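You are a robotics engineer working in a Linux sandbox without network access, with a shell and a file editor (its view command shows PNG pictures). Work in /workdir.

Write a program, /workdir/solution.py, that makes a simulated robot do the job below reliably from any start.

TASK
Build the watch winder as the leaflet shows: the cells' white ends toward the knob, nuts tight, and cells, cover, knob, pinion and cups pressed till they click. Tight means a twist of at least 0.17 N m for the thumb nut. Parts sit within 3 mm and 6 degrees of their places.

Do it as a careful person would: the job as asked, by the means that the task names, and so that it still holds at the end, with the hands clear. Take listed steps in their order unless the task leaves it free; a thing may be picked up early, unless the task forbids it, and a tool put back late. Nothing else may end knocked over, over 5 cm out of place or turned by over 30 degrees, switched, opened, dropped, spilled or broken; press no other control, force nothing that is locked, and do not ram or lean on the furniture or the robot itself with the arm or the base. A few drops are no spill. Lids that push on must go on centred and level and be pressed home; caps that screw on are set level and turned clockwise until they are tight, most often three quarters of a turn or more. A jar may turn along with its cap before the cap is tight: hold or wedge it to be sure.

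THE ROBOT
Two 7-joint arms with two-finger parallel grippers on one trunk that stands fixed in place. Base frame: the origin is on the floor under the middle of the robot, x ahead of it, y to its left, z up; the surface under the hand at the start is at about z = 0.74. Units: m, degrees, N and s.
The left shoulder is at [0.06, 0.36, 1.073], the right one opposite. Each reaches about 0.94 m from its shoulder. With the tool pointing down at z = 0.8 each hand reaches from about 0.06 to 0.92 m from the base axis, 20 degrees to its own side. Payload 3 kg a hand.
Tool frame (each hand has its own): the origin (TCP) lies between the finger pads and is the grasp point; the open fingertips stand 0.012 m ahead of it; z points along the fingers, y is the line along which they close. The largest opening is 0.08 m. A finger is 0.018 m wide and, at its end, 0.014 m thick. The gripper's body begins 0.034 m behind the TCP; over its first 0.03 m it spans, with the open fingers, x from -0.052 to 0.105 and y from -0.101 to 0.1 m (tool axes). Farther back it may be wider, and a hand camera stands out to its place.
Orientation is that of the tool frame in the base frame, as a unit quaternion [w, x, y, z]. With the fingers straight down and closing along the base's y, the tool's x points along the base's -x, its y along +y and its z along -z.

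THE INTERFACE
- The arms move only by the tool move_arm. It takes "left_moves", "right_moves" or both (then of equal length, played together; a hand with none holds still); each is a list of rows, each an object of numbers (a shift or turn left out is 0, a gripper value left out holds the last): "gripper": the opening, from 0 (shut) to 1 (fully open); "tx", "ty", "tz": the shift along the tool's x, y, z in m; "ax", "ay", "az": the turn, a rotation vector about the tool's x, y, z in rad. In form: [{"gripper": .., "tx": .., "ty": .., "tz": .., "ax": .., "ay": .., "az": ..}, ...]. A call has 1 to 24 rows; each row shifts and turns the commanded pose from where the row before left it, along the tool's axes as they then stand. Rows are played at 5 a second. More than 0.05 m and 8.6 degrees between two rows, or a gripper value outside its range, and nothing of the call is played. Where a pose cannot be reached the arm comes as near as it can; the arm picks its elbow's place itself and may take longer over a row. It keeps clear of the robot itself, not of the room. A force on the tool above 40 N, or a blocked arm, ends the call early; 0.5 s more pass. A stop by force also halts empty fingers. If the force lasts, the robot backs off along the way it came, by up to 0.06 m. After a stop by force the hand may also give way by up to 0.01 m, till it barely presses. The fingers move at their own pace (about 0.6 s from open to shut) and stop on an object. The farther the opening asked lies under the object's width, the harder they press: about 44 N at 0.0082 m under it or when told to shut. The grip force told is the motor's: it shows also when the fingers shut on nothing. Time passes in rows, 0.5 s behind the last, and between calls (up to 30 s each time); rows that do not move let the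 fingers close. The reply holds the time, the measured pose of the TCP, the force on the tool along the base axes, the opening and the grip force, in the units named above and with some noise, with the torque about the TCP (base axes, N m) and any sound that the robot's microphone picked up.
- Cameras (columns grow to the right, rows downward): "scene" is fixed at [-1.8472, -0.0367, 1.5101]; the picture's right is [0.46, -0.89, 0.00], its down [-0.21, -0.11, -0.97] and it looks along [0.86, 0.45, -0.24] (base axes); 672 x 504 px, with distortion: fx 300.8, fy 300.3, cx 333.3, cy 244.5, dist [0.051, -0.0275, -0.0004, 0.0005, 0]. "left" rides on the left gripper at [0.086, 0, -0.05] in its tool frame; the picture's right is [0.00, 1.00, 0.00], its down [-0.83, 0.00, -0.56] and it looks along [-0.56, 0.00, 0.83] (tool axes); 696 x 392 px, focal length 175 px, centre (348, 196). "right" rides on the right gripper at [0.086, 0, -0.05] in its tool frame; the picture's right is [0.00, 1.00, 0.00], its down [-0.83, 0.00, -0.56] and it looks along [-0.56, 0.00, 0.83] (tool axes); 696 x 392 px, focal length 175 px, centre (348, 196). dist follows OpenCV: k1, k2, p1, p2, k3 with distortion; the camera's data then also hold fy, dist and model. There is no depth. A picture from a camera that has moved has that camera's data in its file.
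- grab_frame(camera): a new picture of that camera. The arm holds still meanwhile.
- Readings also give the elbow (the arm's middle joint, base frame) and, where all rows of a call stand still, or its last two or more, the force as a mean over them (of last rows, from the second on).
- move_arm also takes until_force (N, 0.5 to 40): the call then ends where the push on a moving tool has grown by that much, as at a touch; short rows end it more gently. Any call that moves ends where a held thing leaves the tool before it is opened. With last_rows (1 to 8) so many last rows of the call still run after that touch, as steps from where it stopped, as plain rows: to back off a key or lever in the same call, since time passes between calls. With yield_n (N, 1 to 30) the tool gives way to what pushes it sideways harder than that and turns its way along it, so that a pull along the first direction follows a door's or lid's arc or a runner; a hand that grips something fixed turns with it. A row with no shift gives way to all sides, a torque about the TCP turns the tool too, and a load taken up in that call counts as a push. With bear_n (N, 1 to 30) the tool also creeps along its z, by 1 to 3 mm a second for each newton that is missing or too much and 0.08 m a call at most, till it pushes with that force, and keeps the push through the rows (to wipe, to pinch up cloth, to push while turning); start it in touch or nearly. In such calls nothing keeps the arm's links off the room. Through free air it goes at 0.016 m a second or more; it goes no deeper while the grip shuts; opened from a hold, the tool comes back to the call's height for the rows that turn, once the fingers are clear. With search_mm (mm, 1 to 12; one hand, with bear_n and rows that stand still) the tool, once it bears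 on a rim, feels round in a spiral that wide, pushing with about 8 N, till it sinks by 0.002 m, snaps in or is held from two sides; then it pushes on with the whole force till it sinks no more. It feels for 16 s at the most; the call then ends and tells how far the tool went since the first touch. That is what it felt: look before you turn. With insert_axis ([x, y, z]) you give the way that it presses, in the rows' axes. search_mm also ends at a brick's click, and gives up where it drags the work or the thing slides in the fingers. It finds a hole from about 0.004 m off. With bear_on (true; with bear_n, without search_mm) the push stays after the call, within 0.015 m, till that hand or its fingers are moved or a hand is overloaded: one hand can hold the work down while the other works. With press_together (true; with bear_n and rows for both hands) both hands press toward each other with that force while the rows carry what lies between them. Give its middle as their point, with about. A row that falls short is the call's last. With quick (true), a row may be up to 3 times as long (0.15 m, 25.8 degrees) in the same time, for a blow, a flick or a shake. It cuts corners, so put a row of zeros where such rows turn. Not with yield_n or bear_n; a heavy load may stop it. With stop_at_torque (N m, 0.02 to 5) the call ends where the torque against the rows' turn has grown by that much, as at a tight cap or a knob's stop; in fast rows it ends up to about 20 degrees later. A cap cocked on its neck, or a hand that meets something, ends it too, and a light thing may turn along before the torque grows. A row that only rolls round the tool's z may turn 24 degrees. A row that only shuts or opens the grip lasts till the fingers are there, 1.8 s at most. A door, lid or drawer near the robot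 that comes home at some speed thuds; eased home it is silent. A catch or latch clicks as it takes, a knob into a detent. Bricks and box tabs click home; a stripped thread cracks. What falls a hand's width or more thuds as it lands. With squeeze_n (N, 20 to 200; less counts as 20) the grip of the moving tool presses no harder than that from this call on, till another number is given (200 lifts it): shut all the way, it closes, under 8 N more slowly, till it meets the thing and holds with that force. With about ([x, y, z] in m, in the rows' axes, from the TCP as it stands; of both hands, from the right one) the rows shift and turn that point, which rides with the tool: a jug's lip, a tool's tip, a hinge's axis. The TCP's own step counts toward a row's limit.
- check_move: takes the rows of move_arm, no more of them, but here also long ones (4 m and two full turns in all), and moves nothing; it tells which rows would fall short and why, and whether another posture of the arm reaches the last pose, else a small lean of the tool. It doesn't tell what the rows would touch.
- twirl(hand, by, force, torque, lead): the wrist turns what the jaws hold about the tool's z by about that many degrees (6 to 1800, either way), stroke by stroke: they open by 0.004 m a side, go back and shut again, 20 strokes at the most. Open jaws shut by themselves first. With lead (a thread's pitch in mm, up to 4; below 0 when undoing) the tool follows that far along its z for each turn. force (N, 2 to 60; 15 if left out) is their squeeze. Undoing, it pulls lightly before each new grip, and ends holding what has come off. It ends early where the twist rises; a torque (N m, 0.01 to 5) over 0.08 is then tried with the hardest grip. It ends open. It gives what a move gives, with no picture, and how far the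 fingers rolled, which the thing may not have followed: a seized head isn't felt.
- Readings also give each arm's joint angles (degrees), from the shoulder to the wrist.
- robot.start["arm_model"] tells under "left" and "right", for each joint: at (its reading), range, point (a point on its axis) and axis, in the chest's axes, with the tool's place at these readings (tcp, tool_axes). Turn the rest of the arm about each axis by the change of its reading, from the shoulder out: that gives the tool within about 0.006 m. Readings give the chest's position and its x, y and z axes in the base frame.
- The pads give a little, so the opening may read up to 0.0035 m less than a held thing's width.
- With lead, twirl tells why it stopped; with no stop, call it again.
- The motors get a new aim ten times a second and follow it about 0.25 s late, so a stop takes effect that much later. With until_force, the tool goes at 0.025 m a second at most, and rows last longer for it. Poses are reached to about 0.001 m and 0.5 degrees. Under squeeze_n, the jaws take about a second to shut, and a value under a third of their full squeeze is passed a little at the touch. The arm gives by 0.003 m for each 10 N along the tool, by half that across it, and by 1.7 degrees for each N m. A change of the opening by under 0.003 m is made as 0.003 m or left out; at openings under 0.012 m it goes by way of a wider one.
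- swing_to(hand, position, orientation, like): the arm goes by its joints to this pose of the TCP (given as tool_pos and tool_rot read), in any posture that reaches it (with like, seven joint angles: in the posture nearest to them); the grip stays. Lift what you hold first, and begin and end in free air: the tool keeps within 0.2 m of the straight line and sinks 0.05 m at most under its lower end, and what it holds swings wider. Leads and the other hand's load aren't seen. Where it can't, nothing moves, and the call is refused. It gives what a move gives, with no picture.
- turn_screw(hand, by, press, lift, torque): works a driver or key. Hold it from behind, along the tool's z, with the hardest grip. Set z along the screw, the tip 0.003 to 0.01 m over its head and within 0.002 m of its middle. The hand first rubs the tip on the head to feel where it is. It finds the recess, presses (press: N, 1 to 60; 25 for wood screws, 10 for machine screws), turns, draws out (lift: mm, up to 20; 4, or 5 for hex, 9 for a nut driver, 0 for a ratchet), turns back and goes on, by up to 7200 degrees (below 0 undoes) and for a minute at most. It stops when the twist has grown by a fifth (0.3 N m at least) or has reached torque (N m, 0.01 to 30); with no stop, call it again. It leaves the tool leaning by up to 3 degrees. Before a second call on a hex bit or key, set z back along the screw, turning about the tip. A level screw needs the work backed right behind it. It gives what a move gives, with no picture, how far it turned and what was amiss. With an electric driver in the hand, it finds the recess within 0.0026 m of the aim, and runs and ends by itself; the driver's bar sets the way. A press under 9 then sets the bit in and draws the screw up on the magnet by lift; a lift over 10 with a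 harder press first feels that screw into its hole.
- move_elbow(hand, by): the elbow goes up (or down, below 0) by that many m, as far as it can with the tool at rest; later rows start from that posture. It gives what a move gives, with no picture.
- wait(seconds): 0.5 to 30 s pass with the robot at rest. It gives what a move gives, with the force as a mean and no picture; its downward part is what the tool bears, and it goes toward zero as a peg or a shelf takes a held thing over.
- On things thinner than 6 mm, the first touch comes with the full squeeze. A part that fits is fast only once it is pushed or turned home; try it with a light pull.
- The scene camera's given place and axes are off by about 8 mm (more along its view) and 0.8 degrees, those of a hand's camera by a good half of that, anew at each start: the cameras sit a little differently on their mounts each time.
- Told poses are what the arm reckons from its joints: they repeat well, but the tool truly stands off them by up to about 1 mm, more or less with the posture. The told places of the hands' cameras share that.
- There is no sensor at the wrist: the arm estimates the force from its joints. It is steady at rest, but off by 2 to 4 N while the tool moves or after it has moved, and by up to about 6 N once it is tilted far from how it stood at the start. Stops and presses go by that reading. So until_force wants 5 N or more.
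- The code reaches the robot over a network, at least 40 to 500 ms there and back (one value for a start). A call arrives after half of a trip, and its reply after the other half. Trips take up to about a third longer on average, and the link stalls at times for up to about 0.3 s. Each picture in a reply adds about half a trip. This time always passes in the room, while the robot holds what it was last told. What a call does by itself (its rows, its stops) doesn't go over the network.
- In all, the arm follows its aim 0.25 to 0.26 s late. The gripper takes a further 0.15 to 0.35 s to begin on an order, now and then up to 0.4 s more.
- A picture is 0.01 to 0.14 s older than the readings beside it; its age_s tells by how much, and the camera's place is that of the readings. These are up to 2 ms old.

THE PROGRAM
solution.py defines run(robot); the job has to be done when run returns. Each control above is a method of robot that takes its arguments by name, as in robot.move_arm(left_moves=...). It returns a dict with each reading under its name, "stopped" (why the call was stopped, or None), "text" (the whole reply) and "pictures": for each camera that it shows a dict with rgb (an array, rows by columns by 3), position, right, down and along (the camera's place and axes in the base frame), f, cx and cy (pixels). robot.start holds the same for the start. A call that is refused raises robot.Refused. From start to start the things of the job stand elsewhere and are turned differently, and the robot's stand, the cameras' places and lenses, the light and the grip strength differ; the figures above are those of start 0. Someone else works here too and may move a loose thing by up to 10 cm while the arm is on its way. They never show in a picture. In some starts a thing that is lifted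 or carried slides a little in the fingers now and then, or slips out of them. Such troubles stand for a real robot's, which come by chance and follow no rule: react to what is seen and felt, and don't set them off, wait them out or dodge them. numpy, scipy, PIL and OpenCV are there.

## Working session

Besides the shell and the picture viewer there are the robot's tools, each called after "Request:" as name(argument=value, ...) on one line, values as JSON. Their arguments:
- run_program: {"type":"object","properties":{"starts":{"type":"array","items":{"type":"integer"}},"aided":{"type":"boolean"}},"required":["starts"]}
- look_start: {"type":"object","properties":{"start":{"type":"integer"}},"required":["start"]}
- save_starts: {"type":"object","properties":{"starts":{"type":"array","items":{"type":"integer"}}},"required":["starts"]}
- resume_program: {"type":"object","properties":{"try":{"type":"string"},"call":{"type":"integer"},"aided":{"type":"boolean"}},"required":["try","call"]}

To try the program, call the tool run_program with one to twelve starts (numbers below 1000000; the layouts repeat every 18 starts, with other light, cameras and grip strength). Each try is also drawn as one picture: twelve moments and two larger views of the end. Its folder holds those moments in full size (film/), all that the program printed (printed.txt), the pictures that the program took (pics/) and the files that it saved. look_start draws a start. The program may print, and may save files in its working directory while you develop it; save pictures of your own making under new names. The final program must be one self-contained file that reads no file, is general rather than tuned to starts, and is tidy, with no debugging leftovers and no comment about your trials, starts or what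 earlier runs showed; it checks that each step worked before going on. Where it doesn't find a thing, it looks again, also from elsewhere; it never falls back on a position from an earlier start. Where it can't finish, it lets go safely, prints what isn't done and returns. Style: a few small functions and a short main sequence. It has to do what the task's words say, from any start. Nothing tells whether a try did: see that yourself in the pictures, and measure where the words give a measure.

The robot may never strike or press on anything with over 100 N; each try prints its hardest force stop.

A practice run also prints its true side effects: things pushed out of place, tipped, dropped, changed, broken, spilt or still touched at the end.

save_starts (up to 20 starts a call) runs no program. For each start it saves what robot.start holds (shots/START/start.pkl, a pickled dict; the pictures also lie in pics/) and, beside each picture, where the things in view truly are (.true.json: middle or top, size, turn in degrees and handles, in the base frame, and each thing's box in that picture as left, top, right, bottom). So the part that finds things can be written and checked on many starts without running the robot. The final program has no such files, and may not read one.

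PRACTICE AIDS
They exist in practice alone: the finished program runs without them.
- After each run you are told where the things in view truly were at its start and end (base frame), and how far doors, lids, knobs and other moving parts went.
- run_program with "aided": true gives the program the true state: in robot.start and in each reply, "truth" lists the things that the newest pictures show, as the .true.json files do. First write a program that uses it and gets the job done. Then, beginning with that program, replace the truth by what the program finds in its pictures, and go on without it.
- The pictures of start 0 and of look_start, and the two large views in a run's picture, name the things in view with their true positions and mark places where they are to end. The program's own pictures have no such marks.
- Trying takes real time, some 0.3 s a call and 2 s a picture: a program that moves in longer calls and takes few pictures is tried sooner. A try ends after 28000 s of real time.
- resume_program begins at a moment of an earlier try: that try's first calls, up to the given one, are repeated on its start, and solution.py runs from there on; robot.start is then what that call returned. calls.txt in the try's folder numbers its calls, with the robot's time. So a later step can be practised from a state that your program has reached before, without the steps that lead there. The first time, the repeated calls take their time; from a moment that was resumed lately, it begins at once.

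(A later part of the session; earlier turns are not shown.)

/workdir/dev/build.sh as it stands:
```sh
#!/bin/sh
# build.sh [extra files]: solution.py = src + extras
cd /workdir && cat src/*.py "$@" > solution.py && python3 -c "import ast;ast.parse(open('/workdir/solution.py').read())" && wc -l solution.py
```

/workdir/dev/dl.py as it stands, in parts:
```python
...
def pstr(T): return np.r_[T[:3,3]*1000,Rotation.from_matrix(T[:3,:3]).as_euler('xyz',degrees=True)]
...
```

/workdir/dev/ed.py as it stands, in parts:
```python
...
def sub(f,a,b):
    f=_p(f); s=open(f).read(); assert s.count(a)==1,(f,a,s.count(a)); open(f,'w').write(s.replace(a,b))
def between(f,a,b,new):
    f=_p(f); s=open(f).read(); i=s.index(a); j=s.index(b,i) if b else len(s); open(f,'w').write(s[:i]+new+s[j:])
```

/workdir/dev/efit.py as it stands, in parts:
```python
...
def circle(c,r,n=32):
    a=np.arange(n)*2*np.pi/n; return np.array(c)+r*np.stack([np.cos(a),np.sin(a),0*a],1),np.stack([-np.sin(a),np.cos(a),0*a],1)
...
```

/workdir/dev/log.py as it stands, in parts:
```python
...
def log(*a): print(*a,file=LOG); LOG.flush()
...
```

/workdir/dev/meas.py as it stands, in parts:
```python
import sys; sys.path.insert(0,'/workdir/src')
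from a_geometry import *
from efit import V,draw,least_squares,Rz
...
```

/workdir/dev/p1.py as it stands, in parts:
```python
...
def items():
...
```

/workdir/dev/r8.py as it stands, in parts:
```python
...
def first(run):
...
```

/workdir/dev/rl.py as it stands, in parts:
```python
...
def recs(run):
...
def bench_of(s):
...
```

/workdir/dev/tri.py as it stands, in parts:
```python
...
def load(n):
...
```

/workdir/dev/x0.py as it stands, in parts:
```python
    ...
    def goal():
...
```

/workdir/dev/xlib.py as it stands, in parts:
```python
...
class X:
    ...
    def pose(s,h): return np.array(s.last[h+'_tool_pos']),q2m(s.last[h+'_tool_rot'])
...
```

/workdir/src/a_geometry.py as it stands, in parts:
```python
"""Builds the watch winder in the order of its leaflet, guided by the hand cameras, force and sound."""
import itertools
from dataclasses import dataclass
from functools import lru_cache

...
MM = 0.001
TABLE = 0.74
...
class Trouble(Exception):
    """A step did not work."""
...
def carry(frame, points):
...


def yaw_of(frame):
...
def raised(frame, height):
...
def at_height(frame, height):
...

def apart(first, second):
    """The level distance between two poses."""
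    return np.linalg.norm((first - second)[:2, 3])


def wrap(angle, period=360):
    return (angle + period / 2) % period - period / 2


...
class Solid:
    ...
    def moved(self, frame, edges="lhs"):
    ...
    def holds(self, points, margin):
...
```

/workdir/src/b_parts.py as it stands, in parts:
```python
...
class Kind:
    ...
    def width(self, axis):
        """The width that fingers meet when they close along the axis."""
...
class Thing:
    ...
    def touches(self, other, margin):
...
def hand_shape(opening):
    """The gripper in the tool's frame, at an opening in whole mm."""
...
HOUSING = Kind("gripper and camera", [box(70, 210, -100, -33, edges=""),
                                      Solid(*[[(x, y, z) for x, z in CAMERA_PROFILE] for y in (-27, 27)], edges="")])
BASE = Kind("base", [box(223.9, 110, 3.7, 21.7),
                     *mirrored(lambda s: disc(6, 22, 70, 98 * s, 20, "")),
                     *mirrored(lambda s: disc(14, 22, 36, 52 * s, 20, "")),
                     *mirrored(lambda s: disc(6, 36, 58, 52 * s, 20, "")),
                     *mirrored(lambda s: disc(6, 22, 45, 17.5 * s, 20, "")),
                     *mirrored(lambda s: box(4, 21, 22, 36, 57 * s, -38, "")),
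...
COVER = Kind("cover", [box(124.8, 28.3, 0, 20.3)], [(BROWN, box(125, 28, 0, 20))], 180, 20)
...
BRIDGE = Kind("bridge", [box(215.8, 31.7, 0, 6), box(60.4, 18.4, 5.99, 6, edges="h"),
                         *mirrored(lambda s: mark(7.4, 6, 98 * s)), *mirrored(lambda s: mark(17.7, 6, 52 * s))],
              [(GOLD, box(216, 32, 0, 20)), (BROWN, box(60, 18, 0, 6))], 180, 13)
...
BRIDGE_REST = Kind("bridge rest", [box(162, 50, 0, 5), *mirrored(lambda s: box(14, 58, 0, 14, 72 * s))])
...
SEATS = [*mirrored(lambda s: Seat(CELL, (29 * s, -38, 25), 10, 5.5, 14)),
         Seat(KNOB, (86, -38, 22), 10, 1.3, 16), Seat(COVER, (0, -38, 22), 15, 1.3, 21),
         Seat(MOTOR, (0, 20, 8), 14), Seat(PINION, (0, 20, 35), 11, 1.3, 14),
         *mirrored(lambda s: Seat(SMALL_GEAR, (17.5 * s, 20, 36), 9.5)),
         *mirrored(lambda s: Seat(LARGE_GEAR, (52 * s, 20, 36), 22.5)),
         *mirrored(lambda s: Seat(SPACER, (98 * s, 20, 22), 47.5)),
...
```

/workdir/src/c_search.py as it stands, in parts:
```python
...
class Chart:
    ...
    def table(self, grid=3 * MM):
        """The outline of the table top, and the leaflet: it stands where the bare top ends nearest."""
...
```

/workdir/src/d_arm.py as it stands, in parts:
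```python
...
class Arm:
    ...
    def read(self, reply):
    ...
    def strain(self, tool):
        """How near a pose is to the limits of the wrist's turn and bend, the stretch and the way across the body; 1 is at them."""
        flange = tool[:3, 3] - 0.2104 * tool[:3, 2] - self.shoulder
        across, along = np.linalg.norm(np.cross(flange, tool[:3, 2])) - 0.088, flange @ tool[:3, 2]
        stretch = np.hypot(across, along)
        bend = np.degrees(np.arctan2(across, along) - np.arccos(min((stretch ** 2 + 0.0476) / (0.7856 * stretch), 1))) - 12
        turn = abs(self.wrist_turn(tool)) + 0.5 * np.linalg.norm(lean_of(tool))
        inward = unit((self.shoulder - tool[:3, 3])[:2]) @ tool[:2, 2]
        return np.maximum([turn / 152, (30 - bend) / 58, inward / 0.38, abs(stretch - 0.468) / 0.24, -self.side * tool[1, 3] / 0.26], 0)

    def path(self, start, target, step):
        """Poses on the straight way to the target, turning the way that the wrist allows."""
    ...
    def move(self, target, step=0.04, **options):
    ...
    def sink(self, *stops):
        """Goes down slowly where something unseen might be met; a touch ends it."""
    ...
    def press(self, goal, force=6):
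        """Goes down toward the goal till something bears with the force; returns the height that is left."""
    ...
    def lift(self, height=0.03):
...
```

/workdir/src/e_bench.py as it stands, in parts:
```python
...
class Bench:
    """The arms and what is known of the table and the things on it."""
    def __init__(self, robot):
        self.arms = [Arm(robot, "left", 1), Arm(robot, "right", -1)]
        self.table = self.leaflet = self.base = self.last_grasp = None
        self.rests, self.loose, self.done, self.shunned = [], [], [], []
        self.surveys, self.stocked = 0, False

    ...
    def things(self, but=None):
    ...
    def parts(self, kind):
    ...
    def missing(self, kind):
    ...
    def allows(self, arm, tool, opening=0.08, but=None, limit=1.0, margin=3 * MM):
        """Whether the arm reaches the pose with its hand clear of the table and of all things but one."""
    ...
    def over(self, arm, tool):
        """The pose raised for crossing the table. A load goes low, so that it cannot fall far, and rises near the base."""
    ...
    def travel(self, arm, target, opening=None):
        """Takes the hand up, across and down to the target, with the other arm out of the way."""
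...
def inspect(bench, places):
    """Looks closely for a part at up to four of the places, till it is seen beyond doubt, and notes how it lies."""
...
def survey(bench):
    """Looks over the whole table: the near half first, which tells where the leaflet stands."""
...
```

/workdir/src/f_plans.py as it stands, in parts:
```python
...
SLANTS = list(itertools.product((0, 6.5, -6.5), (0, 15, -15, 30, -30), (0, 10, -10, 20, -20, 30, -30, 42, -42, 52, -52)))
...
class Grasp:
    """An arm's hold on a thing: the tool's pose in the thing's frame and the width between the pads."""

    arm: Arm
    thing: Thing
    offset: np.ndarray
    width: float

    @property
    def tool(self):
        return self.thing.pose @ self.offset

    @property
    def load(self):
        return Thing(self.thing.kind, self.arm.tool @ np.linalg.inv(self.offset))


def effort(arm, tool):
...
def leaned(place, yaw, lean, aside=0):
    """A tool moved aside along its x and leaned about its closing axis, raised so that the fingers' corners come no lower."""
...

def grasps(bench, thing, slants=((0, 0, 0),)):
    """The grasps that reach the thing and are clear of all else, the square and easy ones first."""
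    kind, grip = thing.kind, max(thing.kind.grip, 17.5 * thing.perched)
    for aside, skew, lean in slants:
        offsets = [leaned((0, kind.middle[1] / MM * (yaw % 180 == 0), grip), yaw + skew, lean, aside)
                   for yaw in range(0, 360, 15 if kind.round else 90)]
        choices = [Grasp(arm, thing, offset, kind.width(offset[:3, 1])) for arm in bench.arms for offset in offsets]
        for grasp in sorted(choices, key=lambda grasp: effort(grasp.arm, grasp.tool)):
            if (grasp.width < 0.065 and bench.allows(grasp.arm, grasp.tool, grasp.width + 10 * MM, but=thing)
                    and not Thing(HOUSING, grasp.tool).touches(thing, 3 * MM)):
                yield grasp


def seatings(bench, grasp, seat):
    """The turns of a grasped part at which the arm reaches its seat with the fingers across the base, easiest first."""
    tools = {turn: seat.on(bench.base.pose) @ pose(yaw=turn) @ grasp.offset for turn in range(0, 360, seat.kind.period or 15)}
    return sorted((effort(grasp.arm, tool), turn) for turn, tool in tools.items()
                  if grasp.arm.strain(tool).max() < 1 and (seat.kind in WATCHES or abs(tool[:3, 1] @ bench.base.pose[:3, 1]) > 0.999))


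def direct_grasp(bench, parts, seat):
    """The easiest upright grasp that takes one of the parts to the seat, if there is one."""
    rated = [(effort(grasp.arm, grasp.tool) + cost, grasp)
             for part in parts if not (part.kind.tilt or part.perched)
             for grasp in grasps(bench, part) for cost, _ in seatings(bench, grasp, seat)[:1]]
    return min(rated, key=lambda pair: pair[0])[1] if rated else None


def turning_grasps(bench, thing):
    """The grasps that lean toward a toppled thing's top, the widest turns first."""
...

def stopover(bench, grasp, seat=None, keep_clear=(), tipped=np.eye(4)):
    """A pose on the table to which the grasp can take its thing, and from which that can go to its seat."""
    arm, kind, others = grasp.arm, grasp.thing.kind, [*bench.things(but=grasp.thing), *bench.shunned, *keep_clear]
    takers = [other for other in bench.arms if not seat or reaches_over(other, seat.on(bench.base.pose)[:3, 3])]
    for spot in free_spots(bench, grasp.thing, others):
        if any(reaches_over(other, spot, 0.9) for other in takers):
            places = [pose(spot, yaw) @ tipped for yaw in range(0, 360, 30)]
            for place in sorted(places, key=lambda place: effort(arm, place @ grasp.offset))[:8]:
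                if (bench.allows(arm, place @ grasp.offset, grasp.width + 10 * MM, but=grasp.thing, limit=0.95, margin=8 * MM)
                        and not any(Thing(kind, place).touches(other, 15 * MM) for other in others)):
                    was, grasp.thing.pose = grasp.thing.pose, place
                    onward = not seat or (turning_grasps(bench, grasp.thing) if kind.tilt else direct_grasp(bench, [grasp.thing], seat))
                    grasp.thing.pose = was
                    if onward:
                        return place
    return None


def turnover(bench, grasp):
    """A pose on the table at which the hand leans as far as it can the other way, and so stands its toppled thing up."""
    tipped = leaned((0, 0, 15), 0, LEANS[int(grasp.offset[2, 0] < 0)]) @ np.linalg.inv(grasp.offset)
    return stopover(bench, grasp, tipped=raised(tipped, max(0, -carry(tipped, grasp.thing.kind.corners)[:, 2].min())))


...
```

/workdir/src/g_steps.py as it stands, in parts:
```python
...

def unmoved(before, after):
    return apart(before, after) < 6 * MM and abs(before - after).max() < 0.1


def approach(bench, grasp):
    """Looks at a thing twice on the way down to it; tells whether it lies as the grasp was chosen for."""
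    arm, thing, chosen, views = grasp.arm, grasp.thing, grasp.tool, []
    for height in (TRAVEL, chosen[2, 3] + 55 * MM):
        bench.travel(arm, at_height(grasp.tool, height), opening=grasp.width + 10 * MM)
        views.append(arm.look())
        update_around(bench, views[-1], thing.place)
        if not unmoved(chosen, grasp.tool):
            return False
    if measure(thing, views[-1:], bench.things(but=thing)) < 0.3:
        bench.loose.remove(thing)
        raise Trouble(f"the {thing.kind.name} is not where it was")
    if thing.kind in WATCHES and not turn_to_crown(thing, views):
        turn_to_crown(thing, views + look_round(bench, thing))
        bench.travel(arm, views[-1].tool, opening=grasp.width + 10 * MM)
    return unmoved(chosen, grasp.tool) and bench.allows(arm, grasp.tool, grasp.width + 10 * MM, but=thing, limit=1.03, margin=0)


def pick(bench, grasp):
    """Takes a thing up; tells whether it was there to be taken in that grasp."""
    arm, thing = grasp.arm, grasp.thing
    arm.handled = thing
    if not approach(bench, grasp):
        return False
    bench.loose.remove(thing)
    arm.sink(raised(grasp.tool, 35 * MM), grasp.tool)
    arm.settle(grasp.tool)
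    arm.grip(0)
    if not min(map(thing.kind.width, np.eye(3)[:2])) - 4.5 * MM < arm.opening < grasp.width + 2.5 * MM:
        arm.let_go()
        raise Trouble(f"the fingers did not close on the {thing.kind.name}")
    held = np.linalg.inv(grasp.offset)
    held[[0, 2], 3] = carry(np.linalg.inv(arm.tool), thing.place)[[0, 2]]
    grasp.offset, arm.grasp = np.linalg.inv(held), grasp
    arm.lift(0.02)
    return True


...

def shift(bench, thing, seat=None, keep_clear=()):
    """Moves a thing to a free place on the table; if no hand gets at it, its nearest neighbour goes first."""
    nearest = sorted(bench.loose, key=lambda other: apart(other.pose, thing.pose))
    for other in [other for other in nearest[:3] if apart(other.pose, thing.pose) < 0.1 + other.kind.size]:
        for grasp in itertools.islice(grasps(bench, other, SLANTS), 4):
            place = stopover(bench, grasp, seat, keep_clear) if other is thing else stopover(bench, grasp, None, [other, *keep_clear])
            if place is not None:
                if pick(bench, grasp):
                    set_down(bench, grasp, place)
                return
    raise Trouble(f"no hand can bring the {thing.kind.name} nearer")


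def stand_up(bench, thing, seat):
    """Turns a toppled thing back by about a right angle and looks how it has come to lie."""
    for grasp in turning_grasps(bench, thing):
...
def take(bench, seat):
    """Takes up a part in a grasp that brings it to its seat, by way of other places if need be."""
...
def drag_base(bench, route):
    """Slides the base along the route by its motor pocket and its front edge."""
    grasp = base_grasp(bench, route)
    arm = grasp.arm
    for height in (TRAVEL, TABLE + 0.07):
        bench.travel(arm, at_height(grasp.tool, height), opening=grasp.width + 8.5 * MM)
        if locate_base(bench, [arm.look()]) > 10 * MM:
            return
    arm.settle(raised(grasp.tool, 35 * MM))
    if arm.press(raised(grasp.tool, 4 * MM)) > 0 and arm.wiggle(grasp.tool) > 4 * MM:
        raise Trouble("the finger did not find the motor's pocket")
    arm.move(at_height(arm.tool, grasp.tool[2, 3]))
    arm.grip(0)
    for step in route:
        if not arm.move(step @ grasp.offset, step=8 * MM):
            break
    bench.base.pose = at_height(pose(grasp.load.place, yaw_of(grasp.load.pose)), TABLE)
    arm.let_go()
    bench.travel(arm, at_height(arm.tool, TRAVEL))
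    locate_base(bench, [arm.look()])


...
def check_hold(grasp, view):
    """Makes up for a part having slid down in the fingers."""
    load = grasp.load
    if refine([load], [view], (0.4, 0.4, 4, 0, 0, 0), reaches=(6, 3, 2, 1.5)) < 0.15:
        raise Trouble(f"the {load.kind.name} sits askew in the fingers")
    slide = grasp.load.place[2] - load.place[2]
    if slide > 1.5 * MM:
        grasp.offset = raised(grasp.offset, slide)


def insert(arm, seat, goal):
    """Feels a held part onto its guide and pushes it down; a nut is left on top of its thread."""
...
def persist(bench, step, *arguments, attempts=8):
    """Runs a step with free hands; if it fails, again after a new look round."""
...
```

```bash
cd /workdir; ls runs | tail -14; cat dev/sm.sh dev/ev.sh dev/L.sh dev/rl.py dev/dl.py dev/v2.py dev/ed.py; grep -n "INSPECT\|FAKE\|!" runs/032_start9/log.txt | tail -20 | cut -c1-250
```

```text
031_start6
031_start9
032_start1
032_start10
032_start11
032_start12
032_start13
032_start16
032_start20
032_start26
032_start3
032_start4
032_start6
032_start9
#!/bin/bash
# sm.sh RUNNO : troubles and key events of each start of a run
for d in /workdir/runs/$1_*; do echo "== $(basename $d) $(grep '^FIT' $d/log.txt | tail -1)"; grep -E '^FIT|^  !|passed its limit|left the tool|thud|crack|^ drag' $d/log.txt | awk '/^FIT/{f=$2" "$3;next}{print "  ["f"] "$0}' | sed -E 's/ j \[[^]]*\]//; s/stops so far[^|]*\|//; s/\(the readings.*//' | cut -c1-${2:-210}; done
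#!/bin/bash
# ev.sh RUN FROM TO: events without the moves
awk -v a=${2:-0} -v b=${3:-99999} '/^    #/{n=substr($1,2)+0; next} n>=a&&n<=b{print n":"$0}' /workdir/runs/$1/log.txt | grep -vE 'straighten|base moved [01]\.|: approach|: mount' | sed -E "s/  +/ /g; s/ 740\. 0\. 0\.//; s/ click False//; s/\[ /[/g" | cut -c1-${4:-150}
#!/bin/bash
# L.sh RUN FROM TO [width]: log lines between two call numbers
awk -v a=$2 -v b=$3 '/^    #/{n=substr($1,2)+0} n>=a&&n<=b' /workdir/runs/$1/log.txt | sed -E "s/head pan[^|]*\|?//; s/stops so far[^|]*\|?//; s/; the commanded pose.*//; s/\(the readings.*//; s/  +/ /g; s/\{'squeeze_n': 200\}//; s/the (left|right) tool went since the first touch/went/" | cut -c1-${4:-200}
from dl import *
import sys
KD={k.name+(f'#{i}' if i else ''):k for u in[BASE,LEAFLET,CELL_REST,BRIDGE_REST,*PARTS] for i,k in enumerate(u.postures)}
NAMES={'base':'winder base','bridge':'brass bridge','cover':'cell cover','cup':'watch cup','pinion':'red pinion','knob':'speed knob'}
class FR: start={f'{h}_{k}':v for h,s in(('left',1),('right',-1)) for k,v in dict(tool_rot=[0,0,1,0],tool_pos=[0.35,0.55*s,1.05],grip_width=0.08,**{'joint angles':[0]*7}).items()}
def recs(run):
    out={}
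    with open(f'/workdir/runs/{run}/views.pkl','rb') as f:
        while True:
            try: r=pickle.load(f); r['run']=run; out[r['n']]=r
            except EOFError: return out
def bench_of(s):
    b=Bench(FR())
    if s['table']: c=np.array(s['table']); b.table=Solid(c[:4]/MM,c[4:]/MM,edges='')
    for a,m,h in zip(b.arms,s['mounts'],s['held']):
        a.mount=np.array(m); a.grasp=h and Grasp(a,Thing(KD[h[0]],np.eye(4)),np.array(h[1]),h[2])
    for n,p in s['things']:
        t=Thing(KD[n],np.array(p))
        if n=='leaflet': b.leaflet=t
        elif n=='base': b.base=t
        elif 'rest' in n: b.rests.append(t)
        else: b.loose.append(t)
    b.done=SEATS[:s['done']]; b.surveys=s['surveys']; return b
def view_of(r,b):
    arm=b.arms[r['arm']=='right']; arm.tool,arm.opening=r['tool'],r['opening']
    v=View(dict(r['pic'],rgb=cv2.imread(f"/workdir/runs/{r['run']}/v{r['n']}.png")[:,:,::-1].copy()),arm); v.truth=r['truth']; v.n=r['n']; return v
def at(run,n):
    r=recs(run)[n]; b=bench_of(r['state']); return b,view_of(r,b)
def draw(ch,table,things,g=0.0022):
    a=ch.colours(0.012,g)[0]*[1,1,2]
    l=np.stack([a[...,2]+(2*a[...,0]+a[...,1])/3,a[...,2]+(-a[...,0]+a[...,1])/3,a[...,2]-(a[...,0]+2*a[...,1])/3],-1)
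    im=np.ascontiguousarray(np.clip(np.exp(l)*120,0,255).astype(np.uint8)[...,::-1])
    if table: cv2.polylines(im,[np.int32((table.corners[:4,:2]-ch.low)/g)],True,(255,0,0))
    for t in things:
        cv2.polylines(im,[cv2.convexHull(np.int32((carry(t.pose,t.kind.corners)[:,:2]-ch.low)/g+0.5))],True,(0,255,0))
        cv2.putText(im,t.kind.name[:7],np.int32((t.place[:2]-ch.low)/g+[8,-8]),0,0.35,(255,255,255))
    return im
import glob,pickle,types,json,time,os
import numpy as np
np.set_printoptions(precision=2,suppress=True,linewidth=220)
SRC=''.join(open(f).read() for f in sorted(glob.glob('/workdir/src/*.py')))
exec(compile(SRC,'SRC','exec'),globals())
class FakeArm:
    def __init__(s,name): s.name=name; s.mount=np.eye(4)
def mkview(pic,arm):
    arm.tool=pose(pic['tool_pos'],turn=pic['tool_R']); arm.opening=pic['grip']; v=View(pic,arm); v.pic=pic; return v
def loadset(run):
    arms={h:FakeArm(h) for h in ('left','right')}; V={}
    for f in sorted(glob.glob(f'/workdir/runs/{run}/v_*.pkl')):
        n=os.path.basename(f)[2:-4]; V[n]=mkview(pickle.load(open(f,'rb')),arms[n.split('_')[0]])
    truth={}
    for v in V.values():
        for t in v.pic['truth']: truth[(t['name'],tuple(t['centre']))]=t
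    return arms,V,list(truth.values())
RUNS=[os.path.basename(p) for p in sorted(glob.glob('/workdir/runs/00[67]_*'))]
def mstr(m): return np.r_[m[:3,3]*1000,Rotation.from_matrix(m[:3,:3]).as_rotvec(degrees=True)]
def pstr(T): return np.r_[T[:3,3]*1000,Rotation.from_matrix(T[:3,:3]).as_euler('xyz',degrees=True)]
def overlay(view,things,blockers=(),sz=380,pad=6):
    P=[outline(t,view,blockers)[1] for t in things]; uv=np.vstack(P)
    if len(uv)==0: return np.zeros((sz,sz,3),np.uint8)
    c=(uv.min(0)+uv.max(0))/2; r=(uv.max(0)-uv.min(0)).max()/2+pad; k=sz/(2*r)
    M=np.array([[k,0,sz/2-k*c[0]],[0,k,sz/2-k*c[1]]])
    im=cv2.warpAffine(view.image[...,::-1].astype(np.uint8),M,(sz,sz),flags=cv2.INTER_CUBIC)
    for q in uv@M[:,:2].T+M[:,2]: cv2.circle(im,(int(q[0]*16),int(q[1]*16)),10,(0,255,0),-1,cv2.LINE_AA,4)
    return im
def sheet(ims,n,path='/workdir/pics/a.png'):
    ims=list(ims)
    while len(ims)%n: ims.append(ims[0]*0)
    cv2.imwrite(path,np.vstack([np.hstack(ims[i:i+n]) for i in range(0,len(ims),n)]))
from rl import *
# v2.py run n n n ... : whole views with all believed things drawn
run=sys.argv[1]; R=recs(run); ims=[]
for n in map(int,sys.argv[2:]):
    n=max(x for x in R if x<=n); b=bench_of(R[n]['state']); v=view_of(R[n],b); im=v.image[...,::-1].copy()
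    for t in [*b.things(),*b.loads()]:
        for q in outline(t,v,[])[1]: cv2.circle(im,(int(q[0]*16),int(q[1]*16)),6,(0,255,0),-1,cv2.LINE_AA,4)
    cv2.putText(im,f'{run} {n}',(2,12),0,0.45,(0,255,255)); ims.append(im)
sheet(ims,2)
def _p(f): return '/workdir/'+f if '/' in f else f'/workdir/src/{f}.py'
def sub(f,a,b):
    f=_p(f); s=open(f).read(); assert s.count(a)==1,(f,a,s.count(a)); open(f,'w').write(s.replace(a,b))
def between(f,a,b,new):
    f=_p(f); s=open(f).read(); i=s.index(a); j=s.index(b,i) if b else len(s); open(f,'w').write(s[:i]+new+s[j:])
575:  FAKE left the tool bridge [ 446.5 -132.6  809.3   -0.2    0.2  -91.6]
576:  !fit: the bridge was dropped
631: INSPECT 492 507 bridge [ 446.5 -132.6] -> bridge [ 408.8 -123.   740.8   -0.4   -0.1   88.1] true [ 1.  -0.1 -0.8] h 6 dyaw -0 tilt 0
679:  !fit: no hand can bring the bridge nearer
714:  !fit: no hand can bring the bridge nearer
746:  !fit: no hand can bring the bridge nearer
778:  !fit: no hand can bring the bridge nearer
811:  !fit: no hand can bring the bridge nearer
843:  !fit: no hand can bring the bridge nearer
881:  !fit: no hand can bring the bridge nearer
```

```bash
cd /workdir/dev; export OMP_NUM_THREADS=1 OPENBLAS_NUM_THREADS=1; grep -n "INSPECT\|FAKE" ../runs/032_start10/log.txt | tail -3 | cut -c1-250; grep "look" ../runs/032_start9/log.txt | awk '{print $1}' | tr -d '#' | awk '$1>=492 && $1<=507' | tr '\n' ' '; python3 v2.py 032_start9 499 503 507; cp ../pics/a.png ../pics/b.png
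```

```text
963: INSPECT 763 813 spacer [486.6  83.2] -> spacer [461.1 131.7 740.    0.    0.    0. ] true [0.9 0.3 0. ] h 29 dyaw 0 tilt 0
1025:  FAKE left the tool bridge [ 434.9 -170.8  821.8   -0.2    0.2  -96.8]
1075: INSPECT 895 907 bridge [ 434.9 -170.8] -> bridge [ 397.1 -187.5  749.4    7.8   -4.    82.8] true [-1.  -2.3 -9.2] h 25 dyaw -0 tilt 8
492 496 503 507 
```

View /workdir/pics/b.png

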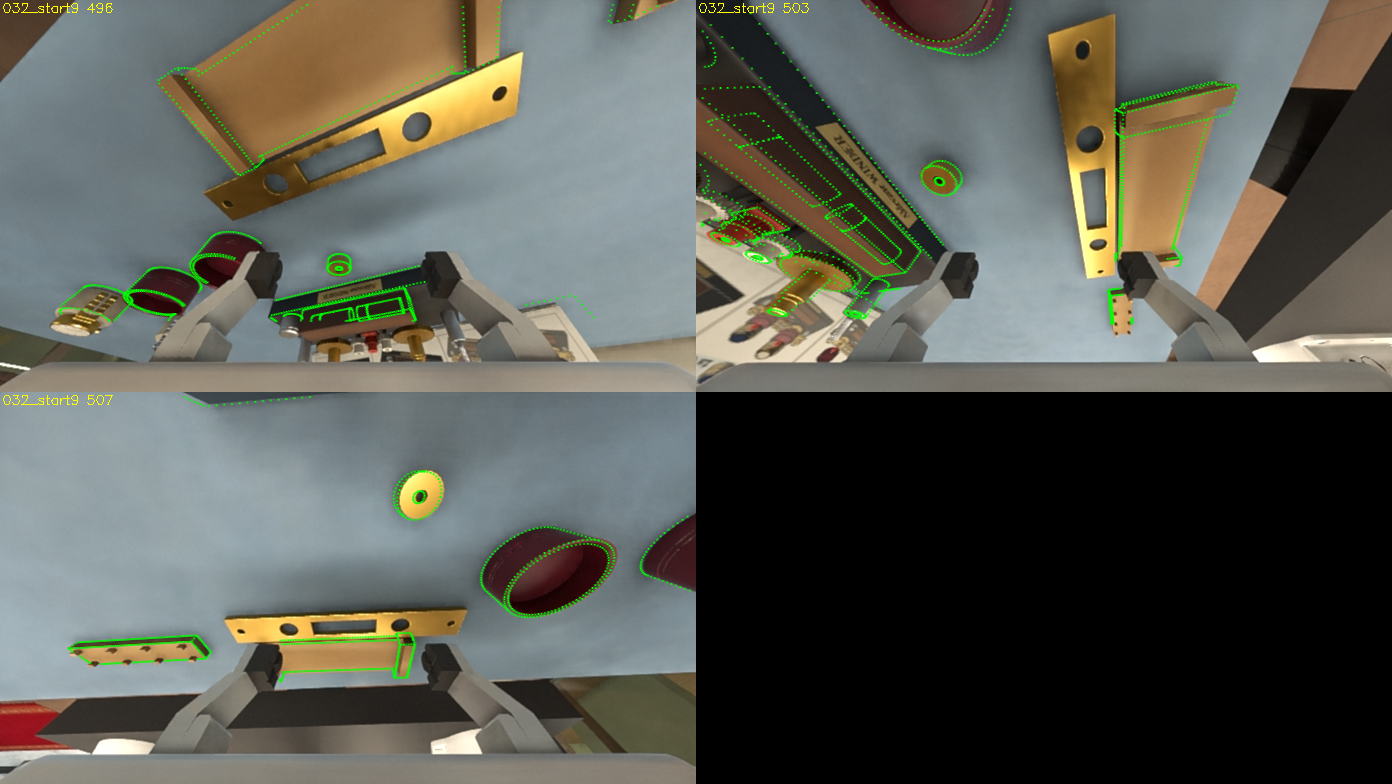

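```bash
cd /workdir/dev; export OMP_NUM_THREADS=1 OPENBLAS_NUM_THREADS=1; cat > k1.py <<'E'
from rl import *
for run in ('032_start9','032_start10'):
    R=recs(run); r=R[max(R)]; 
    for n in sorted(R)[::-1]:
        b=bench_of(R[n]['state'])
        if b.parts(BRIDGE): break
    br=b.parts(BRIDGE)[0]; rest=[x for x in b.rests if x.kind is BRIDGE_REST][0]
    print(run,n,pstr(br.pose),'in rest frame',pstr(np.linalg.inv(rest.pose)@br.pose))
    for side,aside,yaw,arm in itertools.product((1,-1,0),(0,18,-18),(0,180),b.arms):
        g=Grasp(arm,br,leaned((aside,15.5*side,13.5),yaw,0),(6.6 if side else 31.7)*MM)
        hand=[Thing(k,g.tool) for k in (hand_shape(round(g.width/MM+10)),HOUSING)]
        if arm.strain(g.tool).max()<1: print(side,aside,yaw,arm.name,b.allows(arm,g.tool,g.width+0.01,but=br),[t.kind.name for t in b.things(br) if any(h.touches(t,0.003) for h in hand)],arm.strain(g.tool).round(2))
E
python3 k1.py; grep -h "hold\|look" ../runs/032_start10/log.txt | awk '{print $1}' | tr -d '#' | awk '$1>=895 && $1<=907' | tr '\n' ' '; python3 v2.py 032_start10 899 903 907
```

```text
032_start9 724 [ 409.06 -122.39  740.84   -0.35   -0.05   88.09] in rest frame [-12.82 -47.65   0.84  -0.35  -0.05  -0.32]
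1 0 0 right False ['bridge rest'] [0.05 0.4  0.   0.54 0.  ]
1 0 180 left False ['bridge rest'] [0.06 0.08 0.   0.17 0.47]
1 18 0 right False ['bridge rest'] [0.04 0.38 0.   0.49 0.  ]
1 18 180 left False ['bridge rest'] [0.05 0.1  0.   0.11 0.4 ]
1 -18 0 right False ['bridge rest'] [0.06 0.42 0.   0.58 0.  ]
1 -18 180 left False ['bridge rest'] [0.06 0.05 0.   0.23 0.54]
-1 0 0 right True [] [0.07 0.36 0.   0.44 0.  ]
-1 0 180 left True [] [0.04 0.04 0.   0.25 0.47]
-1 18 0 right True [] [0.05 0.34 0.   0.4  0.  ]
-1 18 180 left True [] [0.03 0.07 0.   0.19 0.4 ]
-1 -18 0 right True [] [0.08 0.38 0.   0.48 0.  ]
-1 -18 180 left True [] [0.05 0.01 0.   0.31 0.54]
0 0 0 right False ['bridge rest'] [0.06 0.38 0.   0.49 0.  ]
0 0 180 left False ['bridge rest'] [0.05 0.06 0.   0.21 0.47]
0 18 0 right False ['bridge rest'] [0.05 0.36 0.   0.45 0.  ]
0 18 180 left False ['bridge rest'] [0.04 0.09 0.   0.15 0.4 ]
0 -18 0 right False ['bridge rest'] [0.07 0.4  0.   0.53 0.  ]
0 -18 180 left False ['bridge rest'] [0.06 0.03 0.   0.27 0.54]
032_start10 1090 [ 396.62 -186.94  749.55    7.78   -3.97   82.87] in rest frame [ 19.08 -36.45   9.55   7.78  -3.97   4.32]
1 0 0 right False ['cover'] [0.09 0.32 0.19 0.66 0.  ]
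1 0 180 left False ['cover'] [0.08 0.   0.36 0.48 0.72]
1 18 0 right False ['cover'] [0.08 0.31 0.17 0.62 0.  ]
1 18 180 left False ['cover'] [0.07 0.   0.36 0.42 0.65]
1 -18 0 right False ['cover'] [0.11 0.33 0.2  0.7  0.  ]
1 -18 180 left False ['cover'] [0.08 0.   0.36 0.54 0.79]
-1 0 0 right False ['knob', 'cover', 'large gear'] [0.11 0.28 0.2  0.55 0.  ]
-1 0 180 left False ['knob', 'cover', 'large gear'] [0.06 0.   0.37 0.56 0.73]
-1 18 0 right False ['knob', 'cover', 'large gear'] [0.1  0.27 0.19 0.52 0.  ]
-1 18 180 left False ['knob', 'cover', 'large gear'] [0.06 0.   0.37 0.51 0.66]
-1 -18 0 right False ['knob', 'cover', 'large gear'] [0.13 0.29 0.21 0.58 0.  ]
-1 -18 180 left False ['knob', 'cover', 'large gear'] [0.07 0.   0.36 0.62 0.8 ]
0 0 0 right False ['knob', 'cover'] [0.1  0.3  0.19 0.61 0.  ]
0 0 180 left False ['knob', 'cover'] [0.07 0.   0.36 0.52 0.72]
0 18 0 right False ['knob', 'cover'] [0.09 0.29 0.18 0.57 0.  ]
0 18 180 left False ['knob', 'cover'] [0.06 0.   0.37 0.46 0.65]
0 -18 0 right False ['knob', 'cover'] [0.12 0.31 0.21 0.64 0.  ]
0 -18 180 left False ['knob', 'cover'] [0.08 0.   0.36 0.58 0.79]
895 899 903 907 
```

View /workdir/pics/a.png

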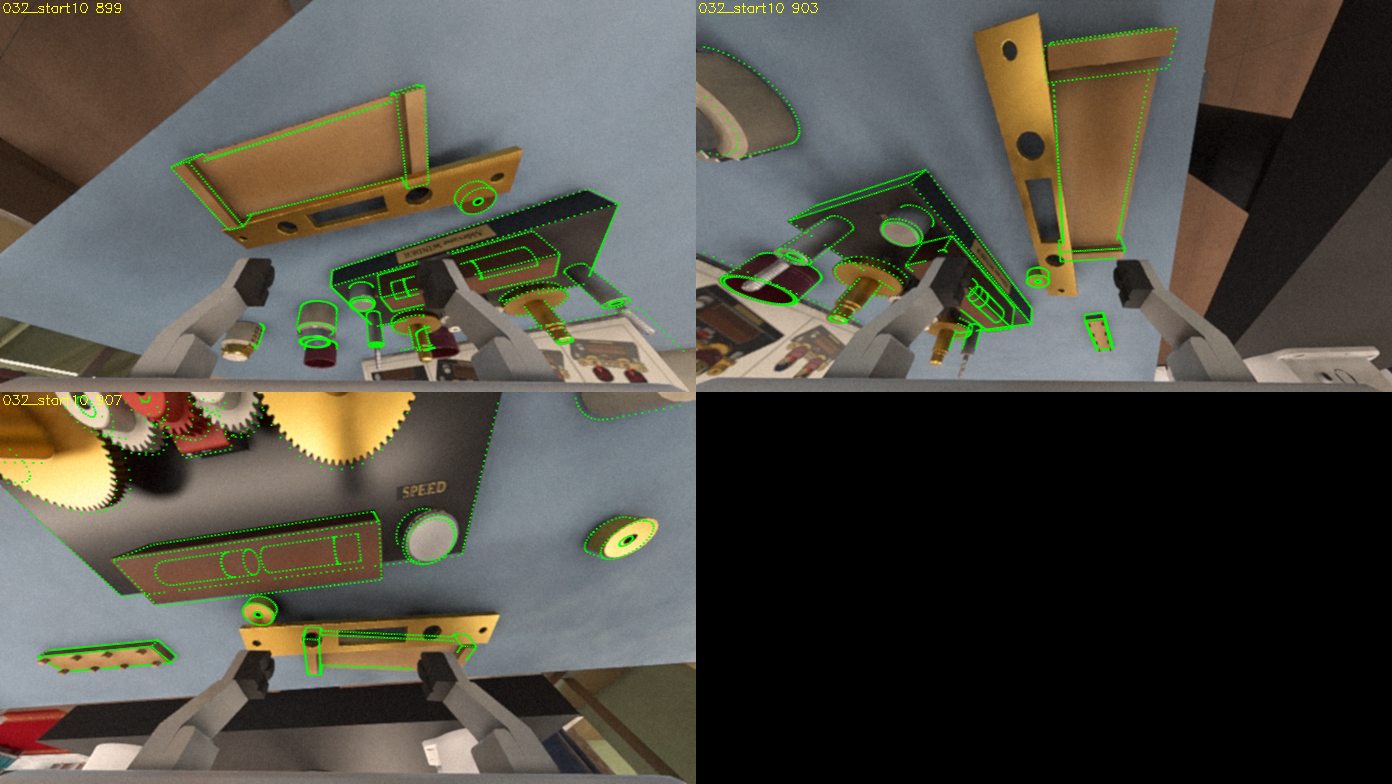

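```bash
cd /workdir; cat > dev/k2.py <<'E'
import glob,re
import numpy as np
tot={}
for f in sorted(glob.glob('/workdir/runs/0[23]*/log.txt')):
    run=f.split('/')[-2]; base=None; app=None; n=0; s=0
    for l in open(f):
        m=re.match(r' stock \[\s*([-\d.]+)\s+([-\d.]+)',l) or re.match(r'  base moved [\d.]+ \[\s*([-\d.]+)\s+([-\d.]+)',l)
        if m: base=np.array(m.groups(),float)
        m=re.match(r' approach (.*) (left|right) \[\s*([-\d.]+)\s+([-\d.]+)',l)
        if m: app=m.group(1),np.array(m.groups()[2:],float)
        if l.startswith('  there True'): n+=1
        if 'left the tool' in l and 'FAKE' not in l and app:
            m=re.search(r'\[\s*([-\d.]+)\s+([-\d.]+)\s+([-\d.]+)\s*\] yaw',l); p=np.array(m.groups(),float); s+=1
            print(run,l.split()[0],app[0],'from pick %.0f'%np.linalg.norm(p[:2]-app[1]),'from base %.0f'%np.linalg.norm(p[:2]-base),'z %.0f'%(p[2]-740))
    tot[run]=(s,n)
print({k:v for k,v in tot.items() if v[0]}, sum(v[1] for v in tot.values()))
E
python3 dev/k2.py; grep -h -A70 "FAKE left the tool cover" runs/0[23]*/log.txt | grep "INSPECT.*cover" | cut -c1-200
```

```text
025_start10 #215 cover from pick 2 from base 419 z 150
025_start11 #504 thumb nut from pick 1 from base 547 z 34
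025_start11 #850 cup from pick 1 from base 447 z 150
025_start14 #285 pinion from pick 153 from base 173 z 151
025_start14 #517 large gear from pick 1 from base 200 z 150
025_start14 #650 spacer from pick 1 from base 491 z 150
025_start8 #192 motor from pick 1 from base 461 z 50
025_start8 #338 small gear from pick 168 from base 320 z 151
027_start2 #192 large gear from pick 32 from base 164 z 104
028_start10 #280 cover from pick 220 from base 208 z 77
028_start11 #1117 bridge from pick 2 from base 281 z 63
028_start14 #103 cell from pick 67 from base 380 z 66
028_start2 #618 large gear from pick 47 from base 113 z 105
030_start10 #442 spacer from pick 209 from base 254 z 78
030_start10 #843 cup from pick 1 from base 187 z 96
030_start11 #291 small gear from pick 1 from base 259 z 68
030_start11 #435 large gear from pick 114 from base 247 z 71
030_start14 #694 thumb nut from pick 61 from base 151 z 86
032_start11 #553 spacer from pick 171 from base 158 z 97
032_start3 #67 cell from pick 0 from base 162 z 40
032_start3 #297 cell from pick 1 from base 347 z 40
032_start3 #990 thumb nut from pick 1 from base 119 z 34
{'025_start10': (1, 8), '025_start11': (2, 23), '025_start14': (3, 20), '025_start8': (2, 13), '027_start2': (1, 9), '028_start10': (1, 14), '028_start11': (1, 35), '028_start14': (1, 62), '028_start2': (1, 19), '030_start10': (2, 24), '030_start11': (2, 13), '030_start14': (1, 28), '032_start11': (1, 26), '032_start3': (3, 30)} 1446
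 INSPECT 222 233 cover [559.5  75.6] -> cover [583.9 136.4 740.    0.    0.  161.3] true [-0.3  0.3  0. ] h 21 dyaw -0 tilt 0
```

```bash
cd /workdir/dev; cp -r ../src /tmp/src_032; cat > /tmp/e1.py <<'E'
import sys; sys.path.insert(0,'/workdir/dev')
from ed import *
between('f_plans','def grasps(bench','def seatings','''def levelling(thing):
    """The turn, in a thing's frame, that undoes its slope."""
    return np.linalg.inv(thing.pose) @ pose(thing.place, yaw_of(thing.pose))


def grasps(bench, thing, slants=((0, 0, 0),)):
    """The grasps that reach the thing, are clear of all else and have not failed before, the square and easy ones first."""
    kind, grip = thing.kind, max(thing.kind.grip, 17.5 * thing.perched)
    frames = [np.eye(4)] + [levelling(thing)] * bool(0.94 < thing.pose[2, 2] < 0.999)
    for (aside, skew, lean), frame in itertools.product(slants, frames):
        offsets = [frame @ leaned((0, kind.middle[1] / MM * (yaw % 180 == 0), grip), yaw + skew, lean, aside)
                   for yaw in range(0, 360, 15 if kind.round else 90)]
        choices = [Grasp(arm, thing, offset, kind.width(offset[:3, 1])) for arm in bench.arms for offset in offsets]
        for grasp in sorted(choices, key=lambda grasp: effort(grasp.arm, grasp.tool)):
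            if (grasp.width < 0.065 and not any(alike(grasp.tool, tool, 0.4) for tool in bench.failed)
                    and bench.allows(grasp.arm, grasp.tool, grasp.width + 10 * MM, but=thing)
                    and not Thing(HOUSING, grasp.tool).touches(thing, 3 * MM)):
                yield grasp


''')
sub('a_geometry','''def wrap(angle''','''def alike(first, second, turn=0.1):
    """Whether two poses are within a few mm and a turn (rad) of each other."""
    return apart(first, second) < 6 * MM and abs(first - second).max() < turn


def wrap(angle''')
between('g_steps','def unmoved','def approach','')
s=open('/workdir/src/g_steps.py').read().replace('unmoved(','alike('); open('/workdir/src/g_steps.py','w').write(s)
sub('e_bench','self.rests, self.loose, self.done, self.shunned = [], [], [], []','self.rests, self.loose, self.done, self.shunned, self.failed = [], [], [], [], []')
sub('g_steps','''    bench.loose.remove(thing)
    arm.sink(''','''    bench.loose.remove(thing)
    bench.failed.append(grasp.tool)
    arm.sink(''')
sub('g_steps','''    held = np.linalg.inv(grasp.offset)
''','''    bench.failed.pop()
    held = np.linalg.inv(grasp.offset)
''')
sub('f_plans','''                    was, grasp.thing.pose = grasp.thing.pose, place
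                    onward = not seat or (turning_grasps(bench, grasp.thing) if kind.tilt else direct_grasp(bench, [grasp.thing], seat))
                    grasp.thing.pose = was
                    if onward:
                        return place
    return None
''','''                    with supposed(grasp.thing, place):
                        if not seat or (turning_grasps(bench, grasp.thing) if kind.tilt else direct_grasp(bench, [grasp.thing], seat)):
                            return place
    return None


def slide_route(bench, thing):
    """A touch of the open fingertips on a long thing's top, and the shortest slide after which a grasp reaches it."""
    touches = [Grasp(arm, thing, levelling(thing) @ leaned((0, 0, thing.kind.height / MM + 12), yaw, 0), 0.052)
               for arm in bench.arms for yaw in (90, 270)]
    for length, way in itertools.product(np.arange(0.01, 0.2, 0.03), np.insert(circle(2), 2, 0, 1)):
        route = [pose(way * part) @ thing.pose for part in np.arange(0, length + 0.025, 0.015)]
        free = [touch for touch in touches if all(bench.allows(touch.arm, step @ touch.offset, 0.062, but=thing) for step in route)]
        if (free and bench.table.holds(route[-1][:3, 3], -0.06)
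                and not any(Thing(thing.kind, step).touches(other, -1 * MM) for step in route[1:] for other in bench.things(but=thing))):
            with supposed(thing, at_height(route[-2] @ levelling(thing), TABLE)):
                if any(grasps(bench, thing)):
                    return free[0], route[-1]
    return None, None
''')
sub('f_plans','''def stopover(''','''@contextmanager
def supposed(thing, place):
    """Treats a thing for a while as if it lay in another place."""
    was, thing.pose = thing.pose, place
    yield
    thing.pose = was


def stopover(''')
sub('a_geometry','import itertools\n','import itertools\nfrom contextlib import contextmanager\n')
sub('g_steps','''def shift(bench''','''def slide(bench, thing):
    """Draws a long thing that no grasp reaches into the open, with the fingertips pressed on its top."""
    touch, place = slide_route(bench, thing) if thing.kind in (BRIDGE, COVER) else (None, None)
    if not touch:
        raise Trouble(f"no hand can bring the {thing.kind.name} nearer")
    arm = touch.arm
    if approach(bench, touch):
        bench.loose.remove(thing)
        arm.press(touch.tool)
        arm.move(at_height(place @ touch.offset, arm.tool[2, 3]), step=4 * MM, bear_n=14)
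        arm.lift()
        inspect(bench, [Thing(thing.kind, place)])


def shift(bench''')
sub('g_steps','''                return
    raise Trouble(f"no hand can bring the {thing.kind.name} nearer")


def stand_up''','''                return
    slide(bench, thing)


def stand_up''')
sub('g_steps','''    slide = grasp.load.place[2] - load.place[2]
    if slide > 1.5 * MM:
        grasp.offset = raised(grasp.offset, slide)''','''    sunk = grasp.load.place[2] - load.place[2]
    if sunk > 1.5 * MM:
        grasp.offset = raised(grasp.offset, sunk)''')
sub('d_arm','(30 - bend) / 58','(30 - bend) / 56')
E
python3 /tmp/e1.py; export OMP_NUM_THREADS=1 OPENBLAS_NUM_THREADS=1; cat > k1.py <<'E'
from rl import *
for run in ('032_start9','032_start10'):
    R=recs(run); r=R[max(R)]; 
    for n in sorted(R)[::-1]:
        b=bench_of(R[n]['state'])
        if b.parts(BRIDGE): break
    br=b.parts(BRIDGE)[0]; t=time.time()
    G=list(itertools.islice(grasps(b,br,SLANTS),4)); print(run,len(G),time.time()-t)
    for g in G[:2]:
        p=stopover(b,g,SEATS[12]); print(pstr(g.tool),p is not None and pstr(p),time.time()-t)
    t=time.time(); h,p=slide_route(b,br); print(pstr(br.pose),h and (h.arm.name,pstr(p)),time.time()-t)
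E
python3 k1.py
```

```text
032_start9 0 0.18342924118041992
[ 409.06 -122.39  740.84   -0.35   -0.05   88.09] ('left', array([461.02, -92.39, 740.84,  -0.35,  -0.05,  88.09])) 0.5429353713989258
032_start10 4 0.023273706436157227
[ 396.62 -186.94  762.55 -180.      0.    -96.86] False 1.8892052173614502
[ 396.62 -186.94  762.55 -180.      0.     83.14] False 3.639693021774292
[ 396.62 -186.94  749.55    7.78   -3.97   82.87] None 0.3946266174316406
```

```bash
cd /workdir/dev; cat > /tmp/e2.py <<'E'
import sys; sys.path.insert(0,'/workdir/dev')
from ed import *
between('f_plans','def levelling','def grasps(','')
sub('f_plans','''    frames = [np.eye(4)] + [levelling(thing)] * bool(0.94 < thing.pose[2, 2] < 0.999)
    for (aside, skew, lean), frame in itertools.product(slants, frames):
        offsets = [frame @ leaned(''','''    for (aside, skew, lean), level in itertools.product(slants, (False, True) if 0.94 < thing.pose[2, 2] < 0.999 else (False,)):
        offsets = [leaned(''')
sub('f_plans','kind.width(offset[:3, 1])) for arm','kind.width(offset[:3, 1]), level) for arm')
sub('f_plans','''    width: float

    @property
    def tool(self):
        return self.thing.pose @ self.offset
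''','''    width: float
    level: bool = False  # the hand takes a sloping thing as if it lay level

    @property
    def tool(self):
        return (levelled(self.thing.pose) if self.level else self.thing.pose) @ self.offset
''')
sub('a_geometry','''def apart(''','''def levelled(frame):
    return pose(frame[:3, 3], yaw_of(frame))


def apart(''')
sub('g_steps','at_height(pose(grasp.load.place, yaw_of(grasp.load.pose)), TABLE)','at_height(levelled(grasp.load.pose), TABLE)')
sub('f_plans','for grasp in grasps(bench, part) for cost','for grasp in grasps(bench, part) if not grasp.level for cost')
between('f_plans','def slide_route','def turnover','''def slide_route(bench, thing):
    """A touch of the open fingertips on a long thing's top, and the shortest slide after which a grasp reaches it."""
    touches = [Grasp(arm, thing, leaned((0, 0, thing.kind.height / MM + 12), yaw, 0), 0.052, True) for arm in bench.arms for yaw in (90, 270)]
    for length, way in itertools.product(np.arange(0.035, 0.2, 0.03), np.insert(circle(2), 2, 0, 1)):
        steps = [pose(way * part) for part in np.arange(0, length, 0.015)]
        free = [touch for touch in touches if all(bench.allows(touch.arm, step @ touch.tool, 0.062, but=thing) for step in steps)]
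        route = [Thing(thing.kind, step @ thing.pose) for step in steps[1:]]
        if (free and bench.table.holds(route[-1].place, -0.06)
                and not any(moved.touches(other, -1 * MM) for moved in route for other in bench.things(but=thing))):
            with supposed(thing, at_height(levelled(route[-2].pose), TABLE)):
                if any(grasps(bench, thing)):
                    return min(free, key=lambda touch: effort(touch.arm, touch.tool)), steps[-1]
    return None, None


''')
between('g_steps','    touch, place = slide_route','def shift(','''    touch, way = slide_route(bench, thing) if thing.kind in (BRIDGE, COVER) else (None, None)
    if not touch:
        raise Trouble(f"no hand can bring the {thing.kind.name} nearer")
    if approach(bench, touch):
        bench.loose.remove(thing)
        touch.arm.press(touch.tool)
        touch.arm.move(way @ touch.arm.tool, step=4 * MM, bear_n=14)
        touch.arm.lift()
        inspect(bench, [Thing(thing.kind, way @ thing.pose), thing])


''')
E
python3 /tmp/e2.py; export OMP_NUM_THREADS=1 OPENBLAS_NUM_THREADS=1; python3 k1.py
cat > x8.py <<'E'

# ======== development: drop the long parts on their way and take them up again
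def run(robot):
    bench=Bench(robot); rng=np.random.default_rng(int(robot.start['left_tool_pos'][0]*1e4)+globals().get('SEED',0))
    persist(bench,bring_base_in_reach)
    for k,count in ((12,3),(3,2)):
        seat=SEATS[k]; home=bench.parts(seat.kind)[0].pose
        for i in range(count+1):
            log(f'FIT {k} {seat.kind.name} round {i} call {DEV["n"]} real {time.time()-T0:.0f}')
            try: g=persist(bench,lambda b:(i and b.missing(seat.kind) and survey(b),take(b,seat))[1],attempts=3)
            except Trouble as e: log('  !GAVE UP',seat.kind.name); break
            arm=g.arm
            if i==count: break
            try:
                g.offset=pose(yaw=seatings(bench,g,seat)[0][1])@g.offset; goal=bench.goal(g,seat)
                a=min((home@pose(yaw=y)@g.offset for y in (0,180)),key=lambda t:arm.strain(t).max())
                way=[t for t in arm.path(a,goal,0.005) if arm.strain(bench.over(arm,t)).max()<0.97 and not BASE.solids[0].holds(carry(np.linalg.inv(bench.base.pose),at_height(t,TABLE+0.01)[:3,3]),0.02)]
                n=(int(rng.uniform(0,6)),int(rng.uniform(5,14)),-int(rng.uniform(1,12)))[i] if k==12 else -int(rng.uniform(1,6))
                t=way[max(-len(way),min(n,len(way)-1))]
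                bench.travel(arm,bench.over(arm,at_height(t,TABLE))); load=g.load; arm.grasp=None; arm.handled=load; arm.grip(min(0.08,arm.opening+6*MM)); arm.lift()
                log('  FAKE left the tool',seat.kind.name,pstr(load.pose))
            except Trouble as e: log('  !trouble',e)
    persist(bench,Bench.park,attempts=2)
E
./build.sh dev/log.py dev/x8.py
```

```text
032_start9 0 0.1982729434967041
[ 409.06 -122.39  740.84   -0.35   -0.05   88.09] ('right', array([51.96, 30.  ,  0.  ,  0.  ,  0.  ,  0.  ])) 0.5363805294036865
032_start10 4 0.021799325942993164
[ 396.62 -186.94  762.55 -180.      0.    -96.86] [ 435. -415.  740.    0.    0.   30.] 0.03585934638977051
[ 396.62 -186.94  762.55 -180.      0.     83.14] [525.  50. 740.   0.   0. 150.] 0.19242525100708008
[ 396.62 -186.94  749.55    7.78   -3.97   82.87] None 0.355865478515625
1607 solution.py
```

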